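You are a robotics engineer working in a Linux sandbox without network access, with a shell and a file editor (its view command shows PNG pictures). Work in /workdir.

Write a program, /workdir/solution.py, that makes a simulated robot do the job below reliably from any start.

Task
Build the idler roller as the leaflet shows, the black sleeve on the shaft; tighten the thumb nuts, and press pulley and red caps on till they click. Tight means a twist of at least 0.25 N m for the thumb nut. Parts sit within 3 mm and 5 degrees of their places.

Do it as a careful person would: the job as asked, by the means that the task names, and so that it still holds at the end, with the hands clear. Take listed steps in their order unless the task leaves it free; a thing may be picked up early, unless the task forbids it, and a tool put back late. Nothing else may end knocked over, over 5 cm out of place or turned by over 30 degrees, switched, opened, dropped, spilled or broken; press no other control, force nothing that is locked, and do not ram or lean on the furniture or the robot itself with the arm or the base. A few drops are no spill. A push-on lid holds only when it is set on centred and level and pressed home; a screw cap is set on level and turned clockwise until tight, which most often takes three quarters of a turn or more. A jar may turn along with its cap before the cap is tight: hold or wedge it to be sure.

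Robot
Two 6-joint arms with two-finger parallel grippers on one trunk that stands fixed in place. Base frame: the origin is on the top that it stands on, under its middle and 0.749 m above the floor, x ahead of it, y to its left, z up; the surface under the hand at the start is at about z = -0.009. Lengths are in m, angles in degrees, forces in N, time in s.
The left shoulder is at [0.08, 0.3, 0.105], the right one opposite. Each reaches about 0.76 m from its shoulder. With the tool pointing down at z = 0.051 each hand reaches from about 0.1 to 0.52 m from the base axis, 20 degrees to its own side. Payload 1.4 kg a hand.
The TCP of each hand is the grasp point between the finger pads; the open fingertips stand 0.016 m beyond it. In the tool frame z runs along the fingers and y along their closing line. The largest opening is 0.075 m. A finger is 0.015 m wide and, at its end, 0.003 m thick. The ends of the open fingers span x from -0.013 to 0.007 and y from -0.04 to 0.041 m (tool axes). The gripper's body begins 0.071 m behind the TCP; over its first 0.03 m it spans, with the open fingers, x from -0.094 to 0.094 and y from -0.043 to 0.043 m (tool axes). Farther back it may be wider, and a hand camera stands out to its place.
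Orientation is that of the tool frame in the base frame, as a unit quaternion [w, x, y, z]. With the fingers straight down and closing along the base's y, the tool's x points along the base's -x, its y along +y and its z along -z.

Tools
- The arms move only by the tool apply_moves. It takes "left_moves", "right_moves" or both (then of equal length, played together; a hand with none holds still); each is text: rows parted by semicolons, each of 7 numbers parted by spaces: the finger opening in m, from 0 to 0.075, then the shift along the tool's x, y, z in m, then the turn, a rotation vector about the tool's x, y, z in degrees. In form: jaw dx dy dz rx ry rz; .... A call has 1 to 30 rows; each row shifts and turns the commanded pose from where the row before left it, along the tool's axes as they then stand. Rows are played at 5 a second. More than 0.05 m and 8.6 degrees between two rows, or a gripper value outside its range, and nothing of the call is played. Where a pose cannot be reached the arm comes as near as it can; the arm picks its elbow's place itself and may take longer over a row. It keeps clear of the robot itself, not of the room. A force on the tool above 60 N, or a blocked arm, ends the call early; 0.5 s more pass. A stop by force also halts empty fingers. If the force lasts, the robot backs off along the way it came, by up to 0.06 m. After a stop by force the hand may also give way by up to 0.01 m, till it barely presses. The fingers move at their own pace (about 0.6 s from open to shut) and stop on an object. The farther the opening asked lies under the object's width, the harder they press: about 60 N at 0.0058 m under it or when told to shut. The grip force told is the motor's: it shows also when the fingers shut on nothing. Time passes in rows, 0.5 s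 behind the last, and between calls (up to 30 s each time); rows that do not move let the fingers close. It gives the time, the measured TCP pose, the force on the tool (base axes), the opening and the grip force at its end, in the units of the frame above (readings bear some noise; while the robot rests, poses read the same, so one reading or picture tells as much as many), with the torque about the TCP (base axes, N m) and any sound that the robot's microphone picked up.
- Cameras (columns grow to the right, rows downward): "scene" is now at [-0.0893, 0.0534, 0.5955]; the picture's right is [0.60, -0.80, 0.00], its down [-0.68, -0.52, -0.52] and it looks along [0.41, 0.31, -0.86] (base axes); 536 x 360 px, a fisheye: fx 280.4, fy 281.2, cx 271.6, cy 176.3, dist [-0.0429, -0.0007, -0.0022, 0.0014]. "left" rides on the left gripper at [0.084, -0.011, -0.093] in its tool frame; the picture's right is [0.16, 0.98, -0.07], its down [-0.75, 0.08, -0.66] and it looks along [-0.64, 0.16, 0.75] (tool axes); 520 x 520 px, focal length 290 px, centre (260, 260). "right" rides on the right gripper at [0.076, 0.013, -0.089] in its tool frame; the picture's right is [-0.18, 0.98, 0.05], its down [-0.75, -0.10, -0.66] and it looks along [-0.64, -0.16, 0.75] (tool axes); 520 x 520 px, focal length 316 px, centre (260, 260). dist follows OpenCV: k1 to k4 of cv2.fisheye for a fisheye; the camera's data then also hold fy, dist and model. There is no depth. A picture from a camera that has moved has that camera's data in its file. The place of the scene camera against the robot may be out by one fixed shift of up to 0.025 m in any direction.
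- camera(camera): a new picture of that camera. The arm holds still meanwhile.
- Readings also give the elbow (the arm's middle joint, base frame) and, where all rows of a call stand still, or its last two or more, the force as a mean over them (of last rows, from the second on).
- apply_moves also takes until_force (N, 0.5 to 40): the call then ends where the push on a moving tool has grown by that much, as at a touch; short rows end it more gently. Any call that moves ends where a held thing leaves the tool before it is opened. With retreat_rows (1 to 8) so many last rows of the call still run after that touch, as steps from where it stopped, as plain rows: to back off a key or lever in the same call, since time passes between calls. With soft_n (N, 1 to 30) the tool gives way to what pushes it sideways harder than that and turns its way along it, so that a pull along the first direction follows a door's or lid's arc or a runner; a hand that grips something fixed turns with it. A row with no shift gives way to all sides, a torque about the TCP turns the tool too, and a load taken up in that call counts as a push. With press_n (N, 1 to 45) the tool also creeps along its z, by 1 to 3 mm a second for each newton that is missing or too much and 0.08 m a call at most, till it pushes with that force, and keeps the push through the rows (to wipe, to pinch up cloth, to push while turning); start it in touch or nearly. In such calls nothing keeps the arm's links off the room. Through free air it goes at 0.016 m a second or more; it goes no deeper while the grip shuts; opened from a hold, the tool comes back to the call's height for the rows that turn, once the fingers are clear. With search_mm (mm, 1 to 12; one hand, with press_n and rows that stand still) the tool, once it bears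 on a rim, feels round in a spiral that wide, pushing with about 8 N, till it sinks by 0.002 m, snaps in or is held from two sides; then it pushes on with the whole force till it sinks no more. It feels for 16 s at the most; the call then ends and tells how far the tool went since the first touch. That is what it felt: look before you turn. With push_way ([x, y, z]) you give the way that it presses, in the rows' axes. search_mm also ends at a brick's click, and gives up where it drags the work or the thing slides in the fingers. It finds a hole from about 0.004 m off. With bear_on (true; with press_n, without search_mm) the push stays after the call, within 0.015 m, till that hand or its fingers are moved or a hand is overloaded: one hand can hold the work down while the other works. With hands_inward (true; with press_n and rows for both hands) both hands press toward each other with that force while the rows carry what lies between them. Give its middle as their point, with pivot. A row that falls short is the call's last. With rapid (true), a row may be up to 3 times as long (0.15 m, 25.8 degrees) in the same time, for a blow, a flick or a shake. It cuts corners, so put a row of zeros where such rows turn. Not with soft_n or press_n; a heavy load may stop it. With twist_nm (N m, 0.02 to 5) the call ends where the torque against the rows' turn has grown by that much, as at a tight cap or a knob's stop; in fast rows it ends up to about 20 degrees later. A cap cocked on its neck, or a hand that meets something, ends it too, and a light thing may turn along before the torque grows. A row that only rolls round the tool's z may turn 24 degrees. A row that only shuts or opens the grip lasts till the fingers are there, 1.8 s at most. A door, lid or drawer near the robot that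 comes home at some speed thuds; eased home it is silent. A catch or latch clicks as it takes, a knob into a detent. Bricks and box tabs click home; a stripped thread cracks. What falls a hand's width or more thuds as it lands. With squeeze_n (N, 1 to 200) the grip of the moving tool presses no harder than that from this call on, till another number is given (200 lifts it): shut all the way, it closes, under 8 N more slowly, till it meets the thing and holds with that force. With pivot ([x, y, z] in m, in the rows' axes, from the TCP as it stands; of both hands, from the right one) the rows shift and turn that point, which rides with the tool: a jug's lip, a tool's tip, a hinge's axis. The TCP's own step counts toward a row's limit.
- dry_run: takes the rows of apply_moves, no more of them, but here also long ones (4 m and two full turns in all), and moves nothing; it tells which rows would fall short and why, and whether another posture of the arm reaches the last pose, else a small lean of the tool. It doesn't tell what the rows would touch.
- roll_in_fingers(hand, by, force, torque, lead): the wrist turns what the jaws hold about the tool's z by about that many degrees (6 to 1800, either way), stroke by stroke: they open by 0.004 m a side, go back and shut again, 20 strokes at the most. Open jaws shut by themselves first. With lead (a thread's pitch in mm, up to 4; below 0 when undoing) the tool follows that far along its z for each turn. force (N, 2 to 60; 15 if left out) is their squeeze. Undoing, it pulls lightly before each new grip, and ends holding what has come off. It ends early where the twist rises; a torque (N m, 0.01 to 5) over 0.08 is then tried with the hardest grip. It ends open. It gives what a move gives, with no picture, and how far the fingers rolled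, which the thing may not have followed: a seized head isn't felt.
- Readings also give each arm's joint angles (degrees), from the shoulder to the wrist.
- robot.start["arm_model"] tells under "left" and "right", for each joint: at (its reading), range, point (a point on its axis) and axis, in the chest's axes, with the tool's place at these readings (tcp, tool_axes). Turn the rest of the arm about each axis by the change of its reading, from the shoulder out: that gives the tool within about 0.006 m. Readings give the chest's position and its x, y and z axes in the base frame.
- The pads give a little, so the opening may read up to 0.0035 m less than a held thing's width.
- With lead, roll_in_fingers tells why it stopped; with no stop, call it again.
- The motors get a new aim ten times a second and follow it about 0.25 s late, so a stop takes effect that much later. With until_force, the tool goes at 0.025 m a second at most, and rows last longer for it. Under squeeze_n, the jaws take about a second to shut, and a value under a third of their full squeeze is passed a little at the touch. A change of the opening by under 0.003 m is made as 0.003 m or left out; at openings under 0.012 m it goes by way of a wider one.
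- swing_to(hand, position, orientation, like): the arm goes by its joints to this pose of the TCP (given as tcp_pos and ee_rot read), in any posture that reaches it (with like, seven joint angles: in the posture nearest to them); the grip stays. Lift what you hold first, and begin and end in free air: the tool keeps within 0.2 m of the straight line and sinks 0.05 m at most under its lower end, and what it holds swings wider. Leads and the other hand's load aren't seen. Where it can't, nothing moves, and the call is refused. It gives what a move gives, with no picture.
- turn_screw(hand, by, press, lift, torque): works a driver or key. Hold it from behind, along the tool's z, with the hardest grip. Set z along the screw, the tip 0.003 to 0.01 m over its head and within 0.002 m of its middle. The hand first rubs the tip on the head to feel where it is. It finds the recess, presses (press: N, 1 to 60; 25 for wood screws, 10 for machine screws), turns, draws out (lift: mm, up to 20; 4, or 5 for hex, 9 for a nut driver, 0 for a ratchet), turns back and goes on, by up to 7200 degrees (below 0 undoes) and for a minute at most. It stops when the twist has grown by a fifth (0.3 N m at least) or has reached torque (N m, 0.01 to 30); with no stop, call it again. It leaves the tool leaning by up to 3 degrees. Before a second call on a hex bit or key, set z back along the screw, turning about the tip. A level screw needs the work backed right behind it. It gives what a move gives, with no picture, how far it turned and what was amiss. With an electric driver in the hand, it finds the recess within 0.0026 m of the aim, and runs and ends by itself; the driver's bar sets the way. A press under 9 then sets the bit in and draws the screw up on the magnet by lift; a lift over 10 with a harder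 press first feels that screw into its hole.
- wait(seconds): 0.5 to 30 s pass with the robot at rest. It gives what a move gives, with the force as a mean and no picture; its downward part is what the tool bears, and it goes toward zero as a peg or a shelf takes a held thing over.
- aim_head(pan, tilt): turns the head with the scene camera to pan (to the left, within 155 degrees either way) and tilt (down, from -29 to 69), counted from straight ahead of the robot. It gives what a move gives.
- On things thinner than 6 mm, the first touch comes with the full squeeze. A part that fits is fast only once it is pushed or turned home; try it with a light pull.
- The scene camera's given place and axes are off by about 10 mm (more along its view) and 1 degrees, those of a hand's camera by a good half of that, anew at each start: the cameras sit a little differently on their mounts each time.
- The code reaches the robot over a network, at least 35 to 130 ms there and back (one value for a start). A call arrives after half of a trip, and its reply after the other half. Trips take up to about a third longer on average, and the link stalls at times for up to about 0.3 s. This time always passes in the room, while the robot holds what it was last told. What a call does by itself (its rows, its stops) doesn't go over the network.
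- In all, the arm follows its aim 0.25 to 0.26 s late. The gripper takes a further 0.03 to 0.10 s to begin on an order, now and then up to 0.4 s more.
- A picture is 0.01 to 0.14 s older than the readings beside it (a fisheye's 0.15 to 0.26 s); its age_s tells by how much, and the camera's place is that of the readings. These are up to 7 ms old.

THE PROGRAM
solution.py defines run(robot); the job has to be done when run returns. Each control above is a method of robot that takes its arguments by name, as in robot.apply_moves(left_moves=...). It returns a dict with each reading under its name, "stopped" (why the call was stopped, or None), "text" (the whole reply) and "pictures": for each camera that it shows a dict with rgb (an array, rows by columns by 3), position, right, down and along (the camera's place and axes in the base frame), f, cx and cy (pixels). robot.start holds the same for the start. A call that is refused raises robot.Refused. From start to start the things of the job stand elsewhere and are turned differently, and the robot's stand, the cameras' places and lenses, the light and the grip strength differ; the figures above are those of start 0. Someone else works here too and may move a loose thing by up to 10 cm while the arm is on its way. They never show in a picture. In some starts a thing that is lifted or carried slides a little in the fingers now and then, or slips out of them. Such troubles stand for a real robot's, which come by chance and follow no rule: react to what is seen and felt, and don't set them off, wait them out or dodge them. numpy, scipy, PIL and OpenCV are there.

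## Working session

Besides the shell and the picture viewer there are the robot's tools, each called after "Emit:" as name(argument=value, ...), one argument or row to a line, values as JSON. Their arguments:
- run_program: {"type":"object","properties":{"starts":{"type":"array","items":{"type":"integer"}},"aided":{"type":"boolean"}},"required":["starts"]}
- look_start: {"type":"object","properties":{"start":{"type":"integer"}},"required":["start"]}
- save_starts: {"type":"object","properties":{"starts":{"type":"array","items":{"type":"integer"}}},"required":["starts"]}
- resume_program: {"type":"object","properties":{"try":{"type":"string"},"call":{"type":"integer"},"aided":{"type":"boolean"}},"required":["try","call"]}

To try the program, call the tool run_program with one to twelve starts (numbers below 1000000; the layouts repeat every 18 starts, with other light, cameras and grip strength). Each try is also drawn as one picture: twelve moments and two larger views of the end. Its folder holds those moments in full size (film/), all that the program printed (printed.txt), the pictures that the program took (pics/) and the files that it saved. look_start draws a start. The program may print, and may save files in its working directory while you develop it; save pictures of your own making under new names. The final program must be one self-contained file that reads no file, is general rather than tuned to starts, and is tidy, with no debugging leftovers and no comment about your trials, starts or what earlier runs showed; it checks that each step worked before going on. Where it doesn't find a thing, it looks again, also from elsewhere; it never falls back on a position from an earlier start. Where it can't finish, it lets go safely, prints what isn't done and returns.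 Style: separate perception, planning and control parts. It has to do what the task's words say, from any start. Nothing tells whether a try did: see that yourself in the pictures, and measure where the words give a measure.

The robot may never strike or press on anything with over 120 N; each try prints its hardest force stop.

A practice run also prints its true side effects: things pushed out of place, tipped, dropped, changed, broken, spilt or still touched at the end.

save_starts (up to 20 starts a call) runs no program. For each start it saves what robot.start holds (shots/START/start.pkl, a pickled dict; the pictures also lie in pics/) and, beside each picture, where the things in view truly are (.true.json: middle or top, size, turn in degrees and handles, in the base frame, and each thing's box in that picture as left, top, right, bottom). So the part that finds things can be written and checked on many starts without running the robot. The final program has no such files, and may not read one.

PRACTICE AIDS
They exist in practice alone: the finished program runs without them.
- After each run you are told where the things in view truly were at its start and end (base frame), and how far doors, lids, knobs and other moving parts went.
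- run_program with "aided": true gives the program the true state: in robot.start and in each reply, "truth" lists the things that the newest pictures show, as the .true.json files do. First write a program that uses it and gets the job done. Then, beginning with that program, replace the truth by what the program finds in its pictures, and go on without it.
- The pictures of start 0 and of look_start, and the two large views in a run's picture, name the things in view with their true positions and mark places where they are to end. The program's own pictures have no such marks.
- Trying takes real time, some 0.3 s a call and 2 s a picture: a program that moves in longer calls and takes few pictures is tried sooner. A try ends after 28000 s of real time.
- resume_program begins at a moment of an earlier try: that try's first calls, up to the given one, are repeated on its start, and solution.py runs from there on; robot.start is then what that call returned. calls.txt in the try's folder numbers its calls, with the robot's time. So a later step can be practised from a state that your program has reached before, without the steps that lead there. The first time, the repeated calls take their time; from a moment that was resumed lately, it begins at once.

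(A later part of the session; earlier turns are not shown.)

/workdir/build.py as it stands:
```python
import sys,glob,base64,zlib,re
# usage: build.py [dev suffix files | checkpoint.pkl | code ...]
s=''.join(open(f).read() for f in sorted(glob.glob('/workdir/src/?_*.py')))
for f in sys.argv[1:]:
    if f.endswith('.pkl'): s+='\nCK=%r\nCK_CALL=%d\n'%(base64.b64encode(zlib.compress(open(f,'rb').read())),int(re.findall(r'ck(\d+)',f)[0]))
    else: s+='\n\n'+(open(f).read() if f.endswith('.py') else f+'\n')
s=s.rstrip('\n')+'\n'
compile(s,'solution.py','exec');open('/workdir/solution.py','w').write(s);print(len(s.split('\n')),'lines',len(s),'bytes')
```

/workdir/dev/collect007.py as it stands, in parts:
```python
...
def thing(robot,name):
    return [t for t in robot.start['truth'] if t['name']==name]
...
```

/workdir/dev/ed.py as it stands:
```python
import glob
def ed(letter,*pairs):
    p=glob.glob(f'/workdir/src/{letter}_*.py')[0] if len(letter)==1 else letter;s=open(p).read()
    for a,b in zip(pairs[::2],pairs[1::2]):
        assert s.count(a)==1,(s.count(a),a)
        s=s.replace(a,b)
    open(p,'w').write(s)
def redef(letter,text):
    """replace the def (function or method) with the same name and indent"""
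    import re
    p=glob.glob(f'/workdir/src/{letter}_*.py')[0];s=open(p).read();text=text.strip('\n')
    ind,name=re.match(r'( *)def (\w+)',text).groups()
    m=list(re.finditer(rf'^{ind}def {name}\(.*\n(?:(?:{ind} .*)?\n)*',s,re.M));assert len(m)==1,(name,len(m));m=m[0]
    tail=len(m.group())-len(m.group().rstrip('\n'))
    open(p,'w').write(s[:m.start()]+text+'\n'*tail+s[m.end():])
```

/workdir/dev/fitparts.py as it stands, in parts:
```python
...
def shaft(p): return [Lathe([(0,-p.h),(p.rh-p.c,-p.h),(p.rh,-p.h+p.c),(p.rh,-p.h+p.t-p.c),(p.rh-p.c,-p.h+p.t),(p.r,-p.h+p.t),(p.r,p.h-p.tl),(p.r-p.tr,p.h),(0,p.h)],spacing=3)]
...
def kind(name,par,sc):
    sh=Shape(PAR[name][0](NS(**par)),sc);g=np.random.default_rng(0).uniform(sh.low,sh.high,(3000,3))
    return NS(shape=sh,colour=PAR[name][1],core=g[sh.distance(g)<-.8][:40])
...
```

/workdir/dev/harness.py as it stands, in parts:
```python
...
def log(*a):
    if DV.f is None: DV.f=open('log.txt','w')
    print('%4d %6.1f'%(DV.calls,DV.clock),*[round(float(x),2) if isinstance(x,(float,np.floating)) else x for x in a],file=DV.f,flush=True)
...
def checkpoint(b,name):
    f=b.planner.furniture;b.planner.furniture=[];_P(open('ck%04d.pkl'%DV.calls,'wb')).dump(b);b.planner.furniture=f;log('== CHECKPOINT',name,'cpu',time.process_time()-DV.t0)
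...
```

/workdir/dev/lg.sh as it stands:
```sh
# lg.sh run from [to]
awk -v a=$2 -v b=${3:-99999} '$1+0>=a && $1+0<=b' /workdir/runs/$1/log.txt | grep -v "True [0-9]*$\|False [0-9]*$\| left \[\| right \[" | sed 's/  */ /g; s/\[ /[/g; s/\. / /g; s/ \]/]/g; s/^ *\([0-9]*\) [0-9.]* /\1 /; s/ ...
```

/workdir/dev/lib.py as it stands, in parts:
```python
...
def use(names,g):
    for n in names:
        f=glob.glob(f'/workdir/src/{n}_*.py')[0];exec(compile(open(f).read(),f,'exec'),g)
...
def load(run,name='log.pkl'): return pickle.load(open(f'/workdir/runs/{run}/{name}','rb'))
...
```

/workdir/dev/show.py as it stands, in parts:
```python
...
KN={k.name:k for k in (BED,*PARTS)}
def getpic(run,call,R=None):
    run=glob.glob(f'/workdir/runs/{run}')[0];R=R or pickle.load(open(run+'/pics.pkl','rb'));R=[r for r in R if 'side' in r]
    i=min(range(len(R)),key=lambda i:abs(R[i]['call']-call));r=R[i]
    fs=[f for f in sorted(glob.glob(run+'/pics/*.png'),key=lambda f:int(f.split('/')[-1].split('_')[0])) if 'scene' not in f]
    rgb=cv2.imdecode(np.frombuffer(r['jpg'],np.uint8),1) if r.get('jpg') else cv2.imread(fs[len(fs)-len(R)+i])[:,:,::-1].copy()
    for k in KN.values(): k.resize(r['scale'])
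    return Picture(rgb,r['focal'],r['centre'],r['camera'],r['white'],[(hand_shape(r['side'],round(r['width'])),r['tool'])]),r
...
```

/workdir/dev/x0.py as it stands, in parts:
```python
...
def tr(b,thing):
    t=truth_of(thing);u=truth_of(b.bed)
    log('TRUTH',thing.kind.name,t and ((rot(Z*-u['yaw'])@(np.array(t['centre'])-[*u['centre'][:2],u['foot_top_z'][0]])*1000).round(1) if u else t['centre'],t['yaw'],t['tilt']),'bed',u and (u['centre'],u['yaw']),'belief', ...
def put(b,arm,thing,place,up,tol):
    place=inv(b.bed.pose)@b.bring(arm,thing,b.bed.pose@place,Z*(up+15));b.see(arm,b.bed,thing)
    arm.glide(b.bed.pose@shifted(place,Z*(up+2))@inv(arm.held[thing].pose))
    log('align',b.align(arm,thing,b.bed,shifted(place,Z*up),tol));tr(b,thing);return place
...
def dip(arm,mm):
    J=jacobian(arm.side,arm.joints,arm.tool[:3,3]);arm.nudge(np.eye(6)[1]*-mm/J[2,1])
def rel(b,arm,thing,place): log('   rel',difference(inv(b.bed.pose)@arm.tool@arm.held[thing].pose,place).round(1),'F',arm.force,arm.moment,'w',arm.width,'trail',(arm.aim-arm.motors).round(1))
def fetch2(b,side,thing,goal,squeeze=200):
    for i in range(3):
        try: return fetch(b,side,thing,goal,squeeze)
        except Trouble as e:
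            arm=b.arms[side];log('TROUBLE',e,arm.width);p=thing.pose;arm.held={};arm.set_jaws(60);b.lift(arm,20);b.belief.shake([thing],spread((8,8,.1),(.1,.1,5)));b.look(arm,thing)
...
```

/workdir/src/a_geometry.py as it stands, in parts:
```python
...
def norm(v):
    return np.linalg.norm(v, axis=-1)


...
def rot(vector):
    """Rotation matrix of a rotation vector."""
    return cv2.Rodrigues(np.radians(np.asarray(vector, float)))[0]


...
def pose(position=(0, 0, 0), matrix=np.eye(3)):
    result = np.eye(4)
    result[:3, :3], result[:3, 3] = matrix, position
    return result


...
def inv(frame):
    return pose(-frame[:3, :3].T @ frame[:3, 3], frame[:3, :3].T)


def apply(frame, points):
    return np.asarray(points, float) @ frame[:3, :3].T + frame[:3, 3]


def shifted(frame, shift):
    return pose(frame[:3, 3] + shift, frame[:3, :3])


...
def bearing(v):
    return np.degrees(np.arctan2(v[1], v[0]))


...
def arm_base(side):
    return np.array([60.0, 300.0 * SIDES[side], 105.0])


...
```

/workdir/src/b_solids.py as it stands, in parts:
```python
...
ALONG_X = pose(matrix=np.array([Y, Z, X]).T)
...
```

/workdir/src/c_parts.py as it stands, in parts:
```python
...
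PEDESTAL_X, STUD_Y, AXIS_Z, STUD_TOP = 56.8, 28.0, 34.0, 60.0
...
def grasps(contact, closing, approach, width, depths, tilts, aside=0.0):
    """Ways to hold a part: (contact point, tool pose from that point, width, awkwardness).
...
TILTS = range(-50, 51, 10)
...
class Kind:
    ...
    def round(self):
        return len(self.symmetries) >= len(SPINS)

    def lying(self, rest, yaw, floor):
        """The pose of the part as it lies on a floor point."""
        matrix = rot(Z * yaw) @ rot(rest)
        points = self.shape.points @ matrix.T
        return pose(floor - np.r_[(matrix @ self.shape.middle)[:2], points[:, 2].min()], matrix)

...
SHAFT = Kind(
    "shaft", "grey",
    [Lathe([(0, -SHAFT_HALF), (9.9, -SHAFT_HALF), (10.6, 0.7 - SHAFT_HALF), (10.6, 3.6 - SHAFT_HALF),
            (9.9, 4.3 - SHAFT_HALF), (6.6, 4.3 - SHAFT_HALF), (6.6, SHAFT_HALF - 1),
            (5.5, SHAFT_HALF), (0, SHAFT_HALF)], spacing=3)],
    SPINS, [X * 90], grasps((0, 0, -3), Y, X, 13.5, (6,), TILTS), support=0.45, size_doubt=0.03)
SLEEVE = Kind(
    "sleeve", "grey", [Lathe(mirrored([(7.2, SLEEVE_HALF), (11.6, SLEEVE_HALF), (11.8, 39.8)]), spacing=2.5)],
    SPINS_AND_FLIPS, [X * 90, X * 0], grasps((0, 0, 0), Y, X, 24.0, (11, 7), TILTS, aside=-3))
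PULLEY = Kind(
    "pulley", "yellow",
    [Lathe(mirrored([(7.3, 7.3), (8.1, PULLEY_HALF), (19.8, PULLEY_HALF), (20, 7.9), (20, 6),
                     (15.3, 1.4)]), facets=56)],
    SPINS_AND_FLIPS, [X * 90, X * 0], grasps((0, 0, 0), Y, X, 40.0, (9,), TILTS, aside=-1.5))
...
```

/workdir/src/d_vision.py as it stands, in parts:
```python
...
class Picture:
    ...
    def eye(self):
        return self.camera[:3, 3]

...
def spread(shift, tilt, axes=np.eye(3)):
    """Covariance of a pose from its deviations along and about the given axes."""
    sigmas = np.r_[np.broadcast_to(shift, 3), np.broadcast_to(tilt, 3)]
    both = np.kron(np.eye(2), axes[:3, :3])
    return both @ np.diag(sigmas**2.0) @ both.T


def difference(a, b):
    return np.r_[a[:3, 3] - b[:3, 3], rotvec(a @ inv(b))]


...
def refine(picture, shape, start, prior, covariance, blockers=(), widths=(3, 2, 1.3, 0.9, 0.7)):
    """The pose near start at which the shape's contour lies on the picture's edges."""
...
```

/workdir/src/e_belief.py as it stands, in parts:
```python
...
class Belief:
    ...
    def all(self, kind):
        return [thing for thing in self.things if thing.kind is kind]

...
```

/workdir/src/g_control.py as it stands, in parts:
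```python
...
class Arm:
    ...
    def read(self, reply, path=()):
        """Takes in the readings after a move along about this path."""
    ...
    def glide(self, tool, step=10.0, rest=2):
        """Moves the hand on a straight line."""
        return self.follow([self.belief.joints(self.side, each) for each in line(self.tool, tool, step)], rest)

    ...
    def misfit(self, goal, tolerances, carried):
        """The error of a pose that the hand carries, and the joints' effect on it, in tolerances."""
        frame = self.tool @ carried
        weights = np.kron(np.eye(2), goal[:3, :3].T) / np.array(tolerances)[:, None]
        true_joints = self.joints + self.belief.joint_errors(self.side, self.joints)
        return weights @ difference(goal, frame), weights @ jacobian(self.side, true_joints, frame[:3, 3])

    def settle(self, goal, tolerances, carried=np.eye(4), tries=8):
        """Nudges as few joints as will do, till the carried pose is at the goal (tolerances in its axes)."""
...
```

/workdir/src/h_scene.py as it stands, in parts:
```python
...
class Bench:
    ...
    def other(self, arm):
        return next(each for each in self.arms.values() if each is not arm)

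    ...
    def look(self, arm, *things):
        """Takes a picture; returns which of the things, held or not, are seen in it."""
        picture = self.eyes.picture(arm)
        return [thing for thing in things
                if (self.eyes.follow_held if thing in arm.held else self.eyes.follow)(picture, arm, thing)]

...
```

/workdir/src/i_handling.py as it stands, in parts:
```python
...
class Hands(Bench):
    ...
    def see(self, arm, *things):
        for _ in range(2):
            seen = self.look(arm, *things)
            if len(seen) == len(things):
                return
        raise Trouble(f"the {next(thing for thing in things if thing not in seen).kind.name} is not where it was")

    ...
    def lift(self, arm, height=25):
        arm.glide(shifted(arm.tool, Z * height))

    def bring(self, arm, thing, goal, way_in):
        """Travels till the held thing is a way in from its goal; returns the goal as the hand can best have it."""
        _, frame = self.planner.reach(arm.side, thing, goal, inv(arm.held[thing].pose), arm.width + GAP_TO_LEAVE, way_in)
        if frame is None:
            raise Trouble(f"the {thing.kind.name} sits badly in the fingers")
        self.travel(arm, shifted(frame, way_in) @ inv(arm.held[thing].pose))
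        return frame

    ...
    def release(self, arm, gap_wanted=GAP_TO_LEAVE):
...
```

Emit:
resume_program(
  try="018_start13",
  call=230,
  aided=true,
)

```text
start 13: the program ran to its end; ended at 489 s after 39 calls; force stops 0; side effects: the hand isn't clear of idler dust0; picture: runs/019_start13/film.png
truly, at the start (base frame, m): bearing bed middle [0.306, 0.054, 0.023], turned -99.0 degrees; bearing shell middle [0.323, 0.412, 0.005], turned 77.0 degrees; bearing shell middle [0.31, 0.358, 0.005], turned 77.0 degrees; bearing shell middle [0.291, 0.314, 0.005], turned 1.0 degrees; bearing shell middle [0.301, 0.241, 0.005], turned 45.0 degrees; idler shaft middle [0.452, 0.298, 0.012], turned -13.0 degrees; roller sleeve middle [0.397, 0.359, 0.017], turned -13.0 degrees; bearing cap middle [0.329, -0.202, 0.01], turned -83.0 degrees; bearing cap middle [0.348, -0.27, 0.01], turned 31.0 degrees; belt pulley middle [0.372, 0.256, 0.017], turned -13.0 degrees; nipple cap middle [0.324, -0.352, 0.004], turned -51.0 degrees; thumb nut middle [0.232, -0.19, 0.007], turned -7.0 degrees; thumb nut middle [0.23, -0.249, 0.007], turned 32.0 degrees; nipple cap middle [0.363, -0.329, 0.004], turned 64.0 degrees; thumb nut middle [0.223, -0.304, 0.007], turned -37.0 degrees; thumb nut middle [0.231, -0.37, 0.007], turned 8.0 degrees
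truly, at the end (base frame, m): bearing bed middle [0.306, 0.054, 0.023], turned -99.0 degrees; bearing shell middle [0.323, 0.412, 0.005], turned 77.0 degrees; bearing shell middle [0.31, 0.358, 0.005], turned 77.0 degrees; bearing shell middle [0.291, 0.314, 0.005], turned 1.0 degrees; bearing shell middle [0.301, 0.241, 0.005], turned 45.0 degrees; idler shaft middle [0.452, 0.298, 0.012], turned -13.0 degrees; roller sleeve middle [0.397, 0.359, 0.017], turned -13.0 degrees; bearing cap middle [0.33, -0.202, 0.01], turned -83.0 degrees; bearing cap middle [0.298, 0.0, 0.04], turned 81.0 degrees; belt pulley middle [0.372, 0.256, 0.017], turned -13.0 degrees; nipple cap middle [0.298, 0.0, 0.052], turned -34.0 degrees; thumb nut middle [0.271, 0.004, 0.05], turned -171.0 degrees; thumb nut middle [0.23, -0.249, 0.007], turned 32.0 degrees; idler roller leaflet middle [0.596, 0.008, 0.127], turned -98.0 degrees; idler shaft tray middle [0.372, 0.315, 0.006], turned -103.0 degrees; idler cap tray middle [0.296, -0.283, 0.001], turned -95.0 degrees
```

```bash
cd /workdir && sh dev/lg.sh 019_start13 230 | grep -v " bed s" | cut -c1-260
```

```text
232 plan red cap 0.25 10
234 red cap s0.92 v1.00 [1.1 0.5 -0.9 -0 -0 -0] m0
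236 red cap s0.90 v1.00 [0.4 -0.2 -1.6 -0.1 0 0] m1
236 settle True 0 [-0.9 0.7 -1 -0 -0.5 -0.2]
238 red cap s0.83 v1.00 [0.1 0 -0.2 -0 -0.1 0] m0
240 settle True 2 [-0.4 0.1 -0.6 -0.1 -0.1 0]
241 width 12.2 13.4
243 red cap s0.89 v0.39 [0.7 0 0.3 -0.1 0.2 0] m1
243 red cap s0.89 v0.39 [0.7 0.1 0.4 -0.2 -0.1 0] m0
243 grip [-0.94 0.14 -0.85 0.11 0.19 -10] [-0.2 -0.6 -2.8]
245 red cap s0.92 v0.39 [-0.1 0 0.1 -0.1 0 0] m0
245 red cap s0.93 v0.39 [-0.4 0 0.4 -0.1 0.1 0] m0
247 red cap s0.86 v0.39 [-0.2 0 0.1 0 -0 -0] m0
247 red cap s0.91 v0.39 [-0.6 -0 0.6 -0 0.1 -0] m0
249 settle True 2 [-0.3 0.2 0.4 0.8 -0.1 3.5]
250 red cap s0.87 v0.39 [-0.1 0 0.2 0.1 -0.4 0] m0
250 red cap s0.86 v0.39 [-0.3 0.1 0.4 0 -0.4 0] m0
250 align True
250 TRUTH red cap (array([54.4, 1.5, 66]), -34.0, 1) bed ([0.306, 0.054, 0.023], -99.0) belief [54.53 0.15 65.11]
250 == CHECKPOINT above cpu 1.17
251 rel [0.5 -0.6 -2 0.2 -1.1 -3.6] F [0 0.7 1.4] [-0.07 0 0.04] w 12.2 trail [-0.5 1.4 0.5 -0.5 0.7 -0.2]
252 rel [0.7 -1 -5 -0.1 -1.5 -3.6] F [-0.9 -1.3 2.7] [-0.01 0 0] w 12.2 trail [-0.5 1.6 0.5 -0.5 0.6 -0.3]
253 rel [0.4 -1.5 -5.4 -0.5 -1.3 -3.7] F [-1.8 -2.3 3.5] [-0.01 -0.06 0.01] w 12.2 trail [-0.3 2 0.5 -0.5 0.2 -0.3]
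254 red cap s0.88 v0.39 [0 -0 -0.1 -0 0.5 -0] m0
254 red cap s0.88 v0.39 [-0.1 -0.1 0 -0.1 1.3 -0] m0
254 TRUTH red cap (array([54.6, 0.5, 59]), -34.0, 1) bed ([0.306, 0.054, 0.023], -99.0) belief [54.42 -0.85 58.12]
254 == CHECKPOINT touch cpu 1.29
255 4
255 rel [0.2 -0.9 -4.3 -0.9 -1.3 -3.7] F [-1.3 -2.1 3.2] [-0.05 -0.06 0.01] w 12.2 trail [-0 1.1 0.6 -0.3 -0.3 -0]
256 8
256 rel [0.2 -1 -4.3 -0.9 -1.3 -3.7] F [-1.3 -1.5 4.6] [0.04 -0.03 0] w 12.2 trail [-0 2 1.2 -0.5 -0.7 -0]
257 12
257 rel [0.1 -0.9 -4.8 -0.9 -1.3 -3.7] F [-0.8 -1.2 8.8] [0.03 -0.06 0] w 12.2 trail [0 3 1.8 -0.6 -1.2 -0]
258 16
258 rel [0.3 -1 -5.2 -0.9 -1.4 -3.7] F [-0.4 -0.7 13.5] [0.01 -0.06 -0.05] w 12.2 trail [-0.1 4.1 2.3 -0.9 -1.5 -0]
259 20
259 rel [0.2 -0.9 -6 -1 -1.5 -3.7] F [-1.7 -1.8 17.2] [0.01 -0.12 -0.02] w 12.2 trail [-0 5 3.1 -1.3 -2.1 -0]
260 25
260 rel [0.3 -1 -6.8 -1.1 -1.6 -3.7] F [0.5 0.2 22.7] [0.03 -0.08 0.04] w 12.2 trail [-0.1 6.2 3.8 -1.6 -2.6 -0]
261 >> apply_moves {} heard: snap
261 30
261 rel [1.3 -1.6 -9.4 -1.4 -2.1 -3.8] F [1.5 -0.9 26.3] [0.04 -0.1 -0.01] w 12.2 trail [-0 7.3 4.4 -2 -3.1 -0.1]
262 36
262 rel [2 -1.9 -13.7 -1.7 -2.7 -3.8] F [0.6 0.6 31] [0.01 -0.11 0.02] w 12.2 trail [-0.1 8.6 5.3 -2.3 -3.7 -0.1]
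263 42
263 rel [2.4 -2.1 -14.6 -1.9 -2.9 -3.8] F [0.4 -0.5 36.8] [0.08 -0.21 0] w 12.2 trail [-0 10.6 6.2 -2.9 -4.3 -0.2]
264 bed NOT SEEN s0.27 v0.55 [-1.2 -1.5 -0.6 -0.1 0.2 0] m23
264 red cap NOT SEEN s0.27 v0.55 [9.8 54.2 -42.5 -1.1 -4 -116.1] m74585
264 red cap NOT SEEN s0.27 v0.55 [9.8 54.2 -42.5 -1.1 -4 -116.1] m24193
264 TRUTH red cap (array([54.6, 0.5, 58]), -34.0, 1) bed ([0.306, 0.054, 0.023], -99.0) belief [56.46 -1.94 47.78]
265 rel [-0.2 -0.7 -5.8 -1.2 -1.8 -3.7] F [-0.4 -1.2 5.2] [-0.01 -0.06 0] w 12.2 trail [0.1 1 0.8 -0.4 -0.2 0]
266 red cap s0.88 v0.42 [0.1 -0 -0.2 0.1 -0.4 0] m0
266 red cap s0.88 v0.41 [0.3 -0 -0.2 0.2 -1.3 0] m0
266 TRUTH red cap (array([54.6, 0.5, 58]), -34.0, 1) bed ([0.306, 0.054, 0.023], -99.0) belief [54.04 -0.31 56.75]
269 red cap s0.91 v1.00 [-0.8 0 2.1 1.6 1.7 -0.1] m1
269 TRUTH red cap (array([54.6, 0.5, 58]), -34.0, 0) bed ([0.306, 0.054, 0.023], -99.0) belief [54.17 -0.22 57.57]
269 scale 95.7 table -4.04
269 END cpu 1.68
```

```bash
cd /workdir && grep -A22 " scale " runs/011_start8/log.txt | head -24 | cut -c1-200; grep "CHECK" runs/01[012]_start*/log.txt; python dev/show.py 011_start8 2 520 52 55 012_start13 58 61
```

```text
  55   94.9 scale 97.74 table -4.03
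  55   94.9 left [-1.45  1.31 -0.32 -2.68  0.55  1.61] [ 1.55  3.43  0.22  0.26 -1.28 -0.01] [-1.26  0.    0.39  0.11 -0.33 -0.06]
  55   94.9 right [-1.45  1.35 -1.09  1.09  0.11 -3.41] [-1.29 -3.71 -1.05 -0.06 -1.1  -0.  ] [-0.35  0.17 -1.16 -0.07  0.62  0.07]
  55   94.9    bed [308.6  78.7  24.9] [ 0. -0.  1.] -0.0 True 10
  55   94.9    bearing cap [ 392.6 -198.    11.9] [-0. -0.  1.] -0.0 False 3
  55   94.9    bearing cap [ 377.4 -282.8   12.1] [-0.  0.  1.] -0.0 False 3
  55   94.9    thumb nut [ 281.  -271.     9.5] [ 0. -0.  1.] 0.0 False 3
  55   94.9    thumb nut [ 331.5 -154.     9.4] [0. 0. 1.] -0.0 False 3
  55   94.9    thumb nut [ 261.7 -345.     9.3] [-0. -0.  1.] 0.0 False 3
  55   94.9    thumb nut [ 298.4 -214.9   10.4] [-0. -0.  1.] 0.0 False 3
  55   94.9    red cap [ 377.  -345.7    5.9] [-0.  0.  1.] -0.0 False 3
  55   94.9    red cap [ 351.4 -324.2    6.1] [-0.  0.  1.] -0.0 False 3
  55   94.9    shell [253.  471.9   7. ] [-0.05  1.    0.  ] -0.98 False 3
  55   94.9    shell [256.3 414.8   6.9] [-0.05  1.    0.  ] -0.98 False 3
  55   94.9    shell [273.8 303.7   6.7] [ 0.99 -0.13  0.  ] 1.0 False 3
  55   94.9    shell [248.  366.8   6.4] [0.9  0.43 0.  ] 1.0 False 3
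  55   94.9    shaft [411.6 396.3  15.2] [ 0.05 -1.   -0.  ] 1.0 False 3
  55   94.9    sleeve [341.8 440.5  19.3] [ 0.05 -1.    0.  ] 1.0 False 3
  55   94.9    pulley [345.2 331.8  19.7] [ 0.06 -1.    0.  ] 1.0 False 3
  55   94.9 [(array([ 338.59, -275.4 ,   -4.05]), np.float64(71.87000706491608), (np.float64(255.3134869618201), np.float64(265.92683793811955))), (array([329.3 , 390.32,  -4.03]), np.float64(2.999999
  55   94.9 == CHECKPOINT prepared cpu 10.04
  55   94.9 plan shell 1.92 9
  57   98.3     p25 shell ok s0.80 v1.00 [-0.5  0.2 -0.4 -0.   0.4  0.2] m0
--
runs/010_start13/log.txt:  53   88.3 == CHECKPOINT prepared cpu 9.71
runs/011_start13/log.txt:  61  104.8 == CHECKPOINT prepared cpu 11.89
runs/011_start8/log.txt:  55   94.9 == CHECKPOINT prepared cpu 10.04
runs/011_start8/log.txt:  99  154.6 == CHECKPOINT shells cpu 12.47
runs/012_start13/log.txt:  61  104.4 == CHECKPOINT prepared cpu 11.61
runs/012_start13/log.txt:  80  130.0 == CHECKPOINT cap aligned cpu 12.55
runs/012_start13/log.txt:  91  139.1 == CHECKPOINT cap on cpu 13.13
```

View /workdir/v/a.png

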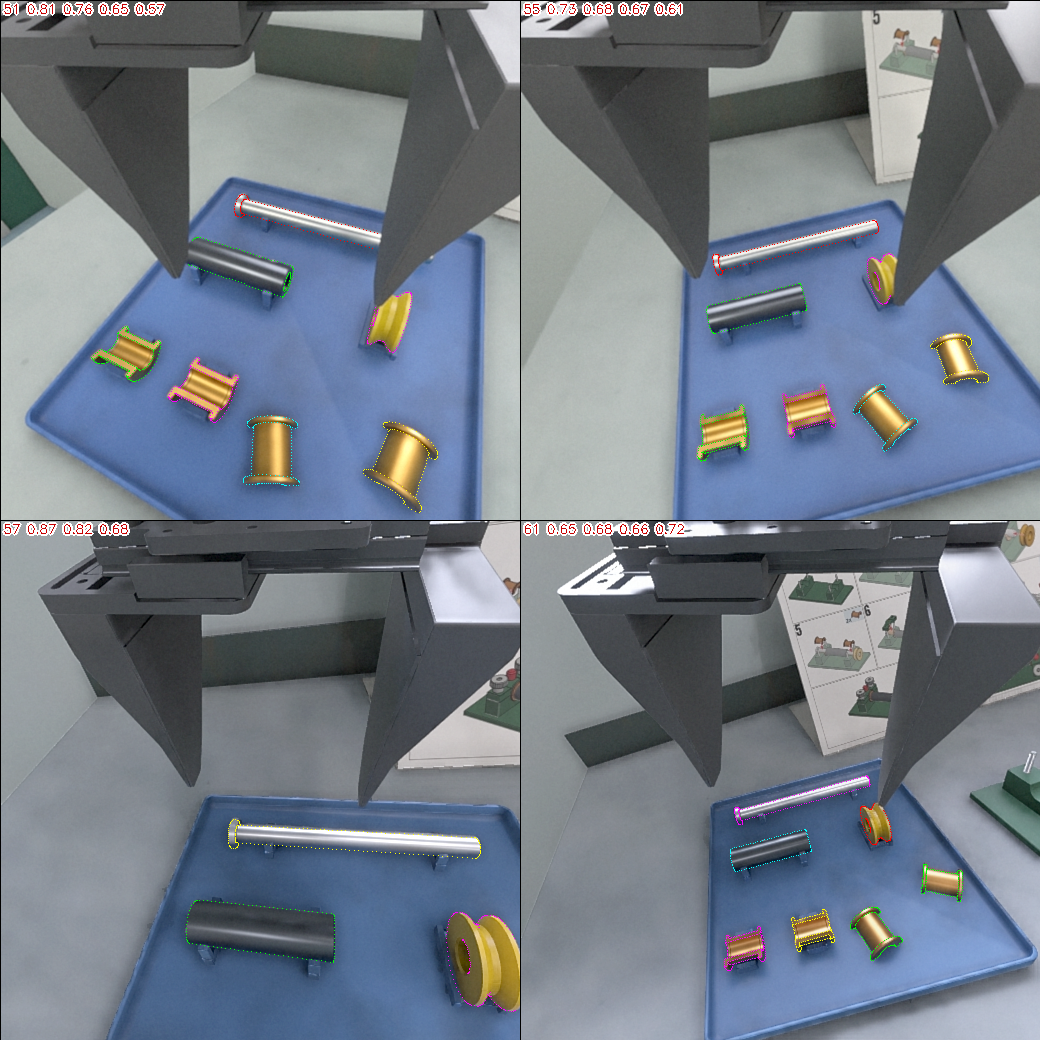

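```bash
cd /workdir && cat dev/lib.py | head -20; python - <<'EOF'
import pickle
L=pickle.load(open('dev/layouts.pkl','rb'));print(type(L));k=list(L)[0] if isinstance(L,dict) else 0;print(str(L[k])[:900])
EOF
```

```text
import glob,pickle,time,sys
def src(*names):
    return ''.join(open(glob.glob(f'/workdir/src/{n}_*.py')[0]).read() for n in names)
def use(names,g):
    for n in names:
        f=glob.glob(f'/workdir/src/{n}_*.py')[0];exec(compile(open(f).read(),f,'exec'),g)
import numpy as np,cv2
np.set_printoptions(precision=2,suppress=True,linewidth=200)
def load(run,name='log.pkl'): return pickle.load(open(f'/workdir/runs/{run}/{name}','rb'))
def grid(ims,cols,out='/workdir/v/a.png'):
    h=max(i.shape[0] for i in ims);w=max(i.shape[1] for i in ims)
    ims=[cv2.copyMakeBorder(np.ascontiguousarray(i),0,h-i.shape[0],0,w-i.shape[1],0) for i in ims]
    while len(ims)%cols: ims.append(np.zeros_like(ims[0]))
    cv2.imwrite(out,np.vstack([np.hstack(ims[i:i+cols]) for i in range(0,len(ims),cols)])[:,:,::-1])
def overlay(pic,items,size=260,text='',flip=True,gamma=.7,pad=1.25,full=False):
    """items: (shape,pose[,blockers])"""
    U=[]
    for it in items:
        i,_=pic.contour(*it);U.append(pic.trace(it[0],i,it[1])[1])
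    u=U[0] if len(U) and len(U[0]) and not full else np.array([[0,0],pic.size]);c=(u.min(0)+u.max(0))/2;r=(u.max(0)-u.min(0)).max()/2*(1 if full else pad)+(0 if full else 4);s=size/2/r*(-1 if flip else 1)
<class 'dict'>
[{'name': 'bearing bed', 'centre': [0.358, 0.183, 0.019], 'size': [0.188, 0.09, 0.056], 'yaw': -113.0, 'tilt': 0, 'foot_top_z': [-0.009, 0.047], 'box': [0, 0, 236, 205]}, {'name': 'bearing shell', 'centre': [0.354, 0.536, 0.001], 'size': [0.029, 0.028, 0.014], 'yaw': 80.0, 'tilt': 15, 'foot_top_z': [-0.009, 0.012], 'box': [511, 158, 520, 180]}, {'name': 'bearing shell', 'centre': [0.345, 0.482, 0.001], 'size': [0.029, 0.028, 0.014], 'yaw': 80.0, 'tilt': 15, 'foot_top_z': [-0.009, 0.012], 'box': [464, 123, 520, 169]}, {'name': 'bearing shell', 'centre': [0.32, 0.425, 0.001], 'size': [0.029, 0.028, 0.014], 'yaw': -7.0, 'tilt': 180, 'foot_top_z': [-0.006, 0.008], 'box': [413, 59, 478, 120]}, {'name': 'bearing shell', 'centre': [0.344, 0.379, 0.001], 'size': [0.029, 0.028, 0.014], 'yaw': 172.0, 'tilt': 180, 'foot_top_z': [-0.006, 0.008], 'box': [340, 85, 397, 142]}, {'name': 'idler shaft', '
```

```bash
cd /workdir && python - <<'EOF'
exec(open('dev/lib.py').read());use('a',globals())
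L=pickle.load(open('dev/layouts.pkl','rb'))
print('lay bed yaw | left r(angle to +x) at x=-85,-57,0,57,100 | right at -57,28,100,163 | left r to shaft,sleeve,pulley (angle of axis to radial)')
for k in range(18):
    b=[t for t in L[k] if t['name']=='bearing bed'][0];yaw=b['yaw']%180-180;B=pose(np.array(b['centre'])*1000,rot(Z*yaw))
    def f(s,x): v=apply(B,X*x)-arm_base(s);return '%3d(%4d)'%(norm(v[:2]),(bearing(v)-yaw+180)%360-180)
    def g(n):
        t=[t for t in L[k] if t['name']==n]
        if not t: return '-'
        v=np.array(t[0]['centre'])*1000-arm_base('left');return '%3d(%3d)'%(norm(v[:2]),(bearing(v)-t[0]['yaw']+90)%180)
    print('%2d'%k,B[:2,3].round(),yaw,'|',*[f('left',x) for x in(-85,-57,0,57,100)],'|',*[f('right',x) for x in(-57,28,100,163)],'|',*[g(n) for n in('idler shaft','roller sleeve','belt pulley')])
EOF
```

```text
lay bed yaw | left r(angle to +x) at x=-85,-57,0,57,100 | right at -57,28,100,163 | left r to shaft,sleeve,pulley (angle of axis to radial)
 0 [358. 183.] -113.0 | 333( 106) 326( 101) 320(  91) 323(  81) 332(  74) | 623( 172) 539( 170) 468( 169) 407( 167) | 445(117) 413(126) 360(113)
 1 [316. 326.] -74.0 | 256(  98) 253(  92) 257(  79) 273(  67) 292(  60) | 721( 144) 654( 140) 600( 135) 557( 131) | 376(124) 356(137) 283(121)
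 2 [ 360. -157.] -102.0 | 490(  52) 508(  49) 546(  45) 588(  41) 621(  38) | 369( 134) 316( 123) 282( 111) 266(  98) | 344( 50) 265( 48) 341( 35)
 3 [276.  97.] -83.0 | 237(  53) 255(  47) 296(  39) 342(  33) 378(  30) | 499( 148) 429( 142) 375( 135) 333( 127) | 322(105) 279(118) 244( 97)
 4 [328.  81.] -95.0 | 306(  69) 317(  64) 346(  55) 381(  48) 410(  44) | 515( 153) 441( 148) 382( 142) 334( 135) | 392( 96) 332(106) 316( 86)
 5 [328. 126.] -94.0 | 288(  75) 296(  70) 319(  61) 350(  52) 378(  47) | 554( 154) 478( 150) 417( 145) 367( 139) | 346(115) 315(129) 260(111)
 6 [365.  18.] -117.0 | 400(  86) 403(  82) 415(  74) 434(  66) 452(  61) | 495( 165) 413( 162) 346( 158) 288( 153) | 456(116) 424(126) 370(113)
 7 [337. 106.] -99.0 | 310(  78) 317(  73) 338(  63) 366(  55) 392(  50) | 543( 157) 466( 153) 403( 148) 351( 143) | 388(133) 380(144) 300(133)
 8 [300.  84.] -90.0 | 273(  61) 287(  56) 322(  48) 363(  41) 396(  37) | 502( 151) 429( 146) 371( 139) 326( 132) | 347(101) 298(113) 271( 92)
 9 [380. 138.] -119.0 | 371( 105) 365( 101) 358(  92) 361(  83) 368(  76) | 599( 173) 514( 172) 443( 171) 381( 169) | 573(127) 554(135) 485(126)
10 [302. 182.] -90.0 | 244(  82) 249(  75) 269(  64) 298(  54) 325(  47) | 590( 155) 514( 151) 452( 147) 400( 142) | 329(116) 301(130) 246(112)
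11 [ 368. -191.] -75.0 | 498(  19) 525(  18) 579(  17) 634(  15) 675(  14) | 336( 104) 325(  89) 334(  77) 353(  67) | 380( 60) 299( 61) 360( 46)
12 [ 243. -221.] -107.0 | 486(  42) 507(  40) 552(  36) 599(  33) 635(  31) | 240( 140) 182( 123) 154( 100) 155(  77) | 363( 47) 284( 44) 363( 33)
13 [306.  54.] -99.0 | 305(  66) 317(  62) 347(  54) 384(  47) 414(  42) | 483( 157) 406( 152) 343( 146) 293( 140) | 392(102) 342(112) 315( 94)
14 [ 314. -187.] -90.0 | 475(  32) 499(  30) 549(  27) 600(  25) 639(  23) | 305( 123) 267( 108) 254(  92) 258(  78) | 363( 60) 277( 62) 342( 45)
15 [326. 137.] -97.0 | 287(  81) 292(  75) 311(  65) 339(  56) 364(  51) | 564( 158) 486( 154) 422( 150) 369( 145) | 382(113) 343(126) 291(108)
16 [384. 113.] -148.0 | 420( 128) 404( 125) 374( 118) 350( 109) 338( 102) | 578(-162) 498(-159) 432(-155) 375(-151) | 592(129) 574(137) 498(129)
17 [347. 160.] -108.0 | 318(  97) 316(  92) 319(  81) 332(  72) 347(  65) | 597( 167) 515( 165) 445( 162) 386( 160) | 549(123) 523(131) 454(121)
```

```bash
cd /workdir && python - <<'EOF'
exec(open('dev/ed.py').read())
ed('c','''SPINS, [X * 90], grasps((0, 0, -3), Y, X, 13.5, (6,), TILTS), support''','''SPINS, [X * 90], [hold for way in (Y, -Y) for hold in grasps((0, 0, -3), way, X, 13.5, (6,), TILTS)],
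    support''')
redef('i','''
    def align(self, arm, thing, other, place, tolerances, at=np.eye(4), rounds=6):
        """Brings the held thing to a place in the other thing's frame, as closely as the camera confirms.

        The tolerances hold at a pose in the held thing's frame.
        """
        for _ in range(rounds):
            self.see(arm, other, thing)
            goal, carried = other.pose @ place @ at, arm.held[thing].pose @ at
            if norm(arm.misfit(goal, tolerances, carried)[0]) < 1.2:
                return True
            arm.settle(goal, tolerances, carried, tries=6)
        return False
''')
EOF
cat > dev/x4.py <<'EOF'
TOP=Hands
def axis(x,s): return pose((x*s,0,AXIS_Z*s-.7))@ALONG_X
def relay(b,thing,xy):
    goal=thing.kind.lying(X*90,bearing(b.bed.pose[:,0])+90,apply(b.bed.pose,[*xy,0]))
    arm=fetch2(b,'left',thing,goal)
    fr=b.bring(arm,thing,goal,Z*20);b.look(arm,b.bed,thing);g=arm.held[thing].pose
    arm.glide(shifted(fr,Z*4)@inv(g));arm.settle(shifted(fr,Z*4),(3,3,3,2,2,2),g)
    for i in range(3): dip(arm,2.5);rel(b,arm,thing,inv(b.bed.pose)@fr)
    b.release(arm,12);b.lift(arm,45);b.look(arm,b.bed,thing);tr(b,thing);b.robot.wait(seconds=3);b.look(arm,b.bed,thing);tr(b,thing)
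def main(b):
    s=b.belief.scale;shaft,sleeve,pulley=(b.belief.all(k)[0] for k in (SHAFT,SLEEVE,PULLEY))
    arm=fetch2(b,'left',shaft,b.bed.pose@axis(3.5,s))
    place=put(b,arm,shaft,axis(3.5,s),16,(1,1,1.2,.8,.8,5))
    arm.glide(b.bed.pose@shifted(place,Z*-.5)@inv(arm.held[shaft].pose),5);b.look(arm,b.bed,shaft);tr(b,shaft);rel(b,arm,shaft,place)
    b.release(arm);b.lift(arm,45);b.look(arm,b.bed,shaft);tr(b,shaft);log(difference(inv(b.bed.pose)@shaft.pose,place));checkpoint(b,'shaft')
    relay(b,pulley,(0,-100));relay(b,sleeve,(100,-100));checkpoint(b,'relayed')
EOF
python build.py dev/harness.py dev/x0.py dev/x4.py runs/011_start8/ck0099.pkl
```

```text
1907 lines 407441 bytes
```

Emit:
resume_program(
  try="011_start8",
  call=99,
  aided=true,
)

```text
start 8: the program ran to its end; ended at 276 s after 80 calls; force stops 0; side effects: none; picture: runs/020_start8/film.png
truly, at the start (base frame, m): bearing bed middle [0.3, 0.084, 0.025], turned -90.0 degrees; bearing shell middle [0.231, 0.367, 0.007], turned -153.0 degrees; bearing shell middle [0.259, 0.305, 0.007], turned -6.0 degrees; idler shaft middle [0.393, 0.401, 0.015], turned 5.0 degrees; roller sleeve middle [0.322, 0.443, 0.019], turned -175.0 degrees; bearing cap middle [0.39, -0.19, 0.012], turned 44.0 degrees; bearing cap middle [0.377, -0.274, 0.012], turned -126.0 degrees; belt pulley middle [0.329, 0.336, 0.019], turned 5.0 degrees; nipple cap middle [0.352, -0.316, 0.006], turned -104.0 degrees; thumb nut middle [0.328, -0.148, 0.01], turned 164.0 degrees; thumb nut middle [0.296, -0.209, 0.01], turned 166.0 degrees; nipple cap middle [0.378, -0.336, 0.006], turned 92.0 degrees; thumb nut middle [0.281, -0.265, 0.01], turned -167.0 degrees; thumb nut middle [0.264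, -0.339, 0.01], turned -18.0 degrees; idler cap tray middle [0.338, -0.268, 0.003], turned -106.0 degrees; idler shaft tray middle [0.311, 0.393, 0.008], turned -85.0 degrees
truly, at the end (base frame, m): bearing bed middle [0.3, 0.084, 0.025], turned -90.0 degrees; bearing shell middle [0.3, 0.029, 0.023], turned 90.0 degrees; idler shaft middle [0.3, 0.085, 0.03], turned 180.0 degrees; roller sleeve middle [0.2, -0.016, 0.008], turned 1.0 degrees; bearing cap middle [0.377, -0.274, 0.012], turned -126.0 degrees; belt pulley middle [0.198, 0.088, 0.016], turned -179.0 degrees; thumb nut middle [0.296, -0.209, 0.01], turned 166.0 degrees; thumb nut middle [0.281, -0.265, 0.01], turned -167.0 degrees; thumb nut middle [0.264, -0.339, 0.01], turned -18.0 degrees; idler cap tray middle [0.338, -0.268, 0.003], turned -106.0 degrees; idler roller leaflet middle [0.58, 0.078, 0.129], turned -92.0 degrees; idler shaft tray middle [0.311, 0.393, 0.008], turned -85.0 degrees
```

```bash
cd /workdir && sh dev/lg.sh 020_start8 99 | grep -v " bed s" | cut -c1-220
```

```text
99 plan shaft 0.29 5
101 shaft s0.82 v0.95 [-0.4 -2.1 -1.3 -0.3 2.4 0.2] m1
103 shaft s0.82 v0.94 [-0.2 -0.6 -1.2 -0.2 1.6 -0.2] m1
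105 settle True 2 [0.1 0.6 -1.4 0.3 -0.1 -0.1]
107 shaft s0.76 v0.93 [0.5 -0.4 -0.3 0.6 -5.6 0.1] m1
109 settle True 2 [0.5 0.5 0.5 -1 -0.1 0.5]
110 width 13.4 13.14
112 shaft s0.80 v0.60 [0.1 -0.2 0.5 1.5 0.1 0.3] m1
112 shaft s0.80 v0.60 [0 -0.2 0.8 1.7 0.1 0.3] m0
112 grip [0.32 0.07 0.13 -90 1.4 0.92] [-1.1 0.5 -3.5]
114 shaft s0.73 v0.60 [-0.2 -0 0.8 0.7 -0.1 0.1] m4
114 shaft s0.77 v0.66 [-0.6 0.1 3.1 2.2 -0.1 0.4] m5
116 shaft s0.87 v0.66 [-0.1 -0 0.1 -0.1 0 0] m0
116 shaft s0.85 v0.67 [-0.1 -0 0.3 -0.2 0 0] m0
122 settle False 6 [0.1 1.1 -0.1 0.1 0 0.2]
123 shaft s0.85 v0.66 [-0 0 0.1 0 -0 0] m0
123 shaft s0.87 v0.66 [-0.1 0 0.3 0.1 -0 0] m0
123 align True
123 TRUTH shaft (array([3., -0., 44.]), -167.0, 87) bed ([0.3, 0.084, 0.025], -90.0) belief [3.29 -0.29 47.35]
125 shaft s0.79 v0.67 [-0.1 -0.2 0.2 0.3 0 -0.1] m4
125 shaft s0.81 v0.64 [-0.2 0.3 1.1 2.5 -0.2 0.4] m1
125 TRUTH shaft (array([-1., 0., 34.]), 180.0, 90) bed ([0.3, 0.084, 0.025], -90.0) belief [-0.66 -0.65 36.93]
125 rel [-4.1 -0.6 4.5 0.1 1.2 0.3] F [1.7 -0.5 7.8] [-0.16 0.07 -0.1] w 13.4 trail [-0.5 1.6 1.4 -2.3 -0 0.6]
128 shaft s0.83 v0.89 [-0.1 1 3.1 3.2 -0.1 0.6] m1
128 TRUTH shaft (array([-1., 0., 34.]), 180.0, 90) bed ([0.3, 0.084, 0.025], -90.0) belief [-0.13 -0.59 37.5]
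128 [-3.54 -0.59 5.1 0.16 4.45 0.84]
128 == CHECKPOINT shaft cpu 1.68
128 plan pulley 0.19 5
130 pulley s0.83 v1.00 [-1.4 -0.3 0.2 -0.1 0.7 0.1] m0
132 pulley s0.84 v1.00 [0 0.3 -0 -0.1 0.3 0.1] m1
133 settle True 1 [-0.4 -0.2 0.3 -1 -0.2 0.2]
135 pulley s0.88 v1.00 [-0.1 0.6 -0.3 -0.6 2 -0] m2
139 settle True 4 [-0.7 0.1 0.4 -0.8 -0.1 -0.1]
140 width 37.1 38.92
142 pulley s0.93 v0.75 [0.2 0.3 -0.4 -0.4 -0 0] m1
142 pulley s0.93 v0.75 [0.2 0.4 -0.6 -0.5 -0 0.1] m0
142 grip [-1.18 -0.29 0.89 0.42 -127.09 127.09] [-0.9 -0.2 -1.9]
145 pulley s0.91 v0.74 [0 -0.2 -0.1 -0.1 0 0.1] m1
145 pulley s0.91 v0.74 [0.1 -0.4 -0.3 -0.2 0 0.1] m0
146 settle True 0 [-0.3 1.2 0.2 0.1 -0.3 -0.2]
147 rel [-1.7 -0.7 -0.5 -0.5 0.9 0.3] F [-0.8 -0.1 1.4] [-0.03 0.08 -0.03] w 37.1 trail [0.4 0.9 0.9 -0.8 0.7 0.7]
148 rel [-3 -1.3 -2.7 -0.7 1.3 0.3] F [-0.9 0.7 4] [-0.07 0.02 -0.05] w 37.1 trail [0.5 1.2 0.7 -0.7 0.7 0.7]
149 rel [-3.1 -1.1 -2.8 -0.6 1.3 0.4] F [-0.6 0.3 5.4] [-0.13 0.04 -0.03] w 37.1 trail [0.5 1.8 0.7 -0.7 0.6 0.6]
152 pulley s0.88 v1.00 [-1.9 0 0.3 -1.3 0 0.4] m2
152 TRUTH pulley (array([-4., -102., 20.]), -179.0, 90) bed ([0.3, 0.084, 0.025], -90.0) belief [-3.39 -102.32 16.99]
154 pulley s0.88 v1.00 [-0 0 0 -0.1 0 -0] m0
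154 TRUTH pulley (array([-4., -102., 20.]), -179.0, 90) bed ([0.3, 0.084, 0.025], -90.0) belief [-3.48 -102.2 16.98]
154 plan sleeve 1.1 11
157 sleeve s0.87 v1.00 [-1.5 0.1 -0.1 0.4 -2.6 0.1] m1
159 sleeve s0.88 v1.00 [-0.3 0.8 -0.1 0.3 -1.2 0.1] m3
160 settle True 1 [0.4 1.2 1.7 -0 0 -0.1]
162 sleeve s0.85 v1.00 [-0.5 0.5 0.4 0.1 -0.2 0.1] m5
164 settle True 2 [0.2 0.8 0.3 -0.8 -0.1 0.5]
165 width 22.4 23.36
167 sleeve s0.85 v0.71 [0.2 -0.2 -0.4 -0 -0 -0.3] m1
167 sleeve s0.85 v0.71 [0.2 -0.1 -0.5 0 -0 -0.4] m0
167 grip [-0.28 -0.18 0.6 -0.45 127.14 -127.14] [-0.7 0.1 -4.2]
170 sleeve s0.89 v0.71 [0.1 -0 -0.1 -0.1 0 -0] m0
170 sleeve s0.90 v0.70 [0.1 -0.1 -0.2 -0.2 0 -0] m0
171 settle True 0 [-1.2 1.6 0.9 -0.3 -0.2 -0.2]
172 rel [-0.5 -1 -2.5 -0.5 0.4 0.4] F [-1.2 0.1 1.1] [-0.03 -0.03 -0.07] w 22.4 trail [0.5 1 0.7 -0.2 -0.4 0.6]
173 rel [-0.5 -1 -2.7 -0.5 0.4 0.4] F [-0.8 2.2 4.1] [-0.05 -0.02 -0.06] w 22.4 trail [0.5 1.7 0.7 -0.2 -0.5 0.6]
174 rel [-0.5 -1 -2.7 -0.5 0.4 0.4] F [-1.3 2.1 3.8] [-0.01 -0.02 -0.05] w 22.4 trail [0.5 2 0.7 -0.2 -0.5 0.6]
177 sleeve s0.91 v1.00 [1.5 -0.4 -0.2 -1.5 0 0] m1
177 TRUTH sleeve (array([100., -100., 12.]), 1.0, 90) bed ([0.3, 0.084, 0.025], -90.0) belief [100.27 -99.36 8.64]
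179 sleeve s0.90 v1.00 [0 -0 -0.1 0 0 0] m0
179 TRUTH sleeve (array([100., -100., 12.]), 1.0, 90) bed ([0.3, 0.084, 0.025], -90.0) belief [100.3 -99.29 8.62]
179 == CHECKPOINT relayed cpu 4.63
179 scale 97.28 table -3.74
179 END cpu 4.63
```

```bash
cd /workdir && sh dev/lg.sh 020_start8 99 | grep " bed s" | cut -c1-120; cat > /tmp/t.py <<'EOF'
__name__='x';exec(open('/workdir/dev/show.py').read())
for c in (128,152,177):
    P,r=getpic('020_start8',c);F={}
    for f in r['fits']:
        k=KN[f['kind']];p=P.camera@f['pose'];bl=[(KN[n].shape,q) for n,q in r['things'] if n!=f['kind']]
        F[f['kind']]=refine(P,k.shape,p,p,spread(20,10),bl)
    for n,f in F.items(): q=inv(F['bed'].pose)@f.pose;print(c,n,q[:3,3],q[:3,2],f.support,f.pose[:3,3],f.pose[:3,2],r['scale'])
EOF
python /tmp/t.py; python dev/show.py 020_start8 2 500 123 128 152 177
```

```text
114 bed s0.72 v0.49 [0.6 -0.3 -0.3 -0.1 0.1 -0.1] m2
116 bed s0.72 v0.48 [-1 -0 -0.1 0.1 0.3 -0] m4
123 bed s0.74 v0.50 [0.2 -0.4 0.1 -0.1 0.1 0] m3
125 bed s0.75 v0.47 [-0.3 -0.4 -0.2 -0 0.2 -0.1] m4
128 bed s0.72 v0.51 [0.4 0.4 -0 -0 0.1 0.2] m7
145 bed s0.77 v0.36 [0.1 0.4 0.1 -0.1 -0.1 0.3] m3
152 bed s0.75 v0.46 [-1.3 -0.5 -0.5 0.1 0.1 0] m12
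154 bed s0.76 v0.46 [-0.3 -0.1 0.1 0.1 -0 0.1] m2
170 bed s0.78 v0.27 [-1.2 0.3 -0.6 0 -0 0.1] m3
177 bed s0.79 v0.32 [-0.2 0.4 -0.1 0.1 -0.1 -0.1] m1
179 bed s0.76 v0.32 [-0 -0 0 -0 -0.1 -0] m0
128 bed [0. 0. 0.] [-0. -0.  1.] 0.7220646415735356 [307.72  78.54  -3.86] [ 0.01 -0.    1.  ] 0.9730751058218208
128 shaft [-1.44 -1.32 40.3 ] [ 1.    0.01 -0.08] 0.8224437243860295 [306.73  80.    36.44] [-0.01 -1.   -0.08] 0.9730751058218208
152 bed [0. 0. 0.] [ 0. -0.  1.] 0.7459058732815134 [305.93  77.68  -4.28] [-0.   -0.01  1.  ] 0.9734862349082394
152 pulley [  -3.88 -102.01   17.29] [-1.   -0.01 -0.01] 0.8780434572874096 [204.03  84.05  12.92] [0.01 1.   0.  ] 0.9734862349082394
177 bed [0. 0. 0.] [ 0. -0.  1.] 0.7818951882329779 [306.73  79.03  -3.59] [-0.01 -0.    1.  ] 0.9732912486051115
177 sleeve [100.49 -99.23   8.91] [-1.   -0.01 -0.02] 0.9072474979344797 [204.61 -18.6    4.45] [ 0.02  1.   -0.02] 0.9732912486051115
```

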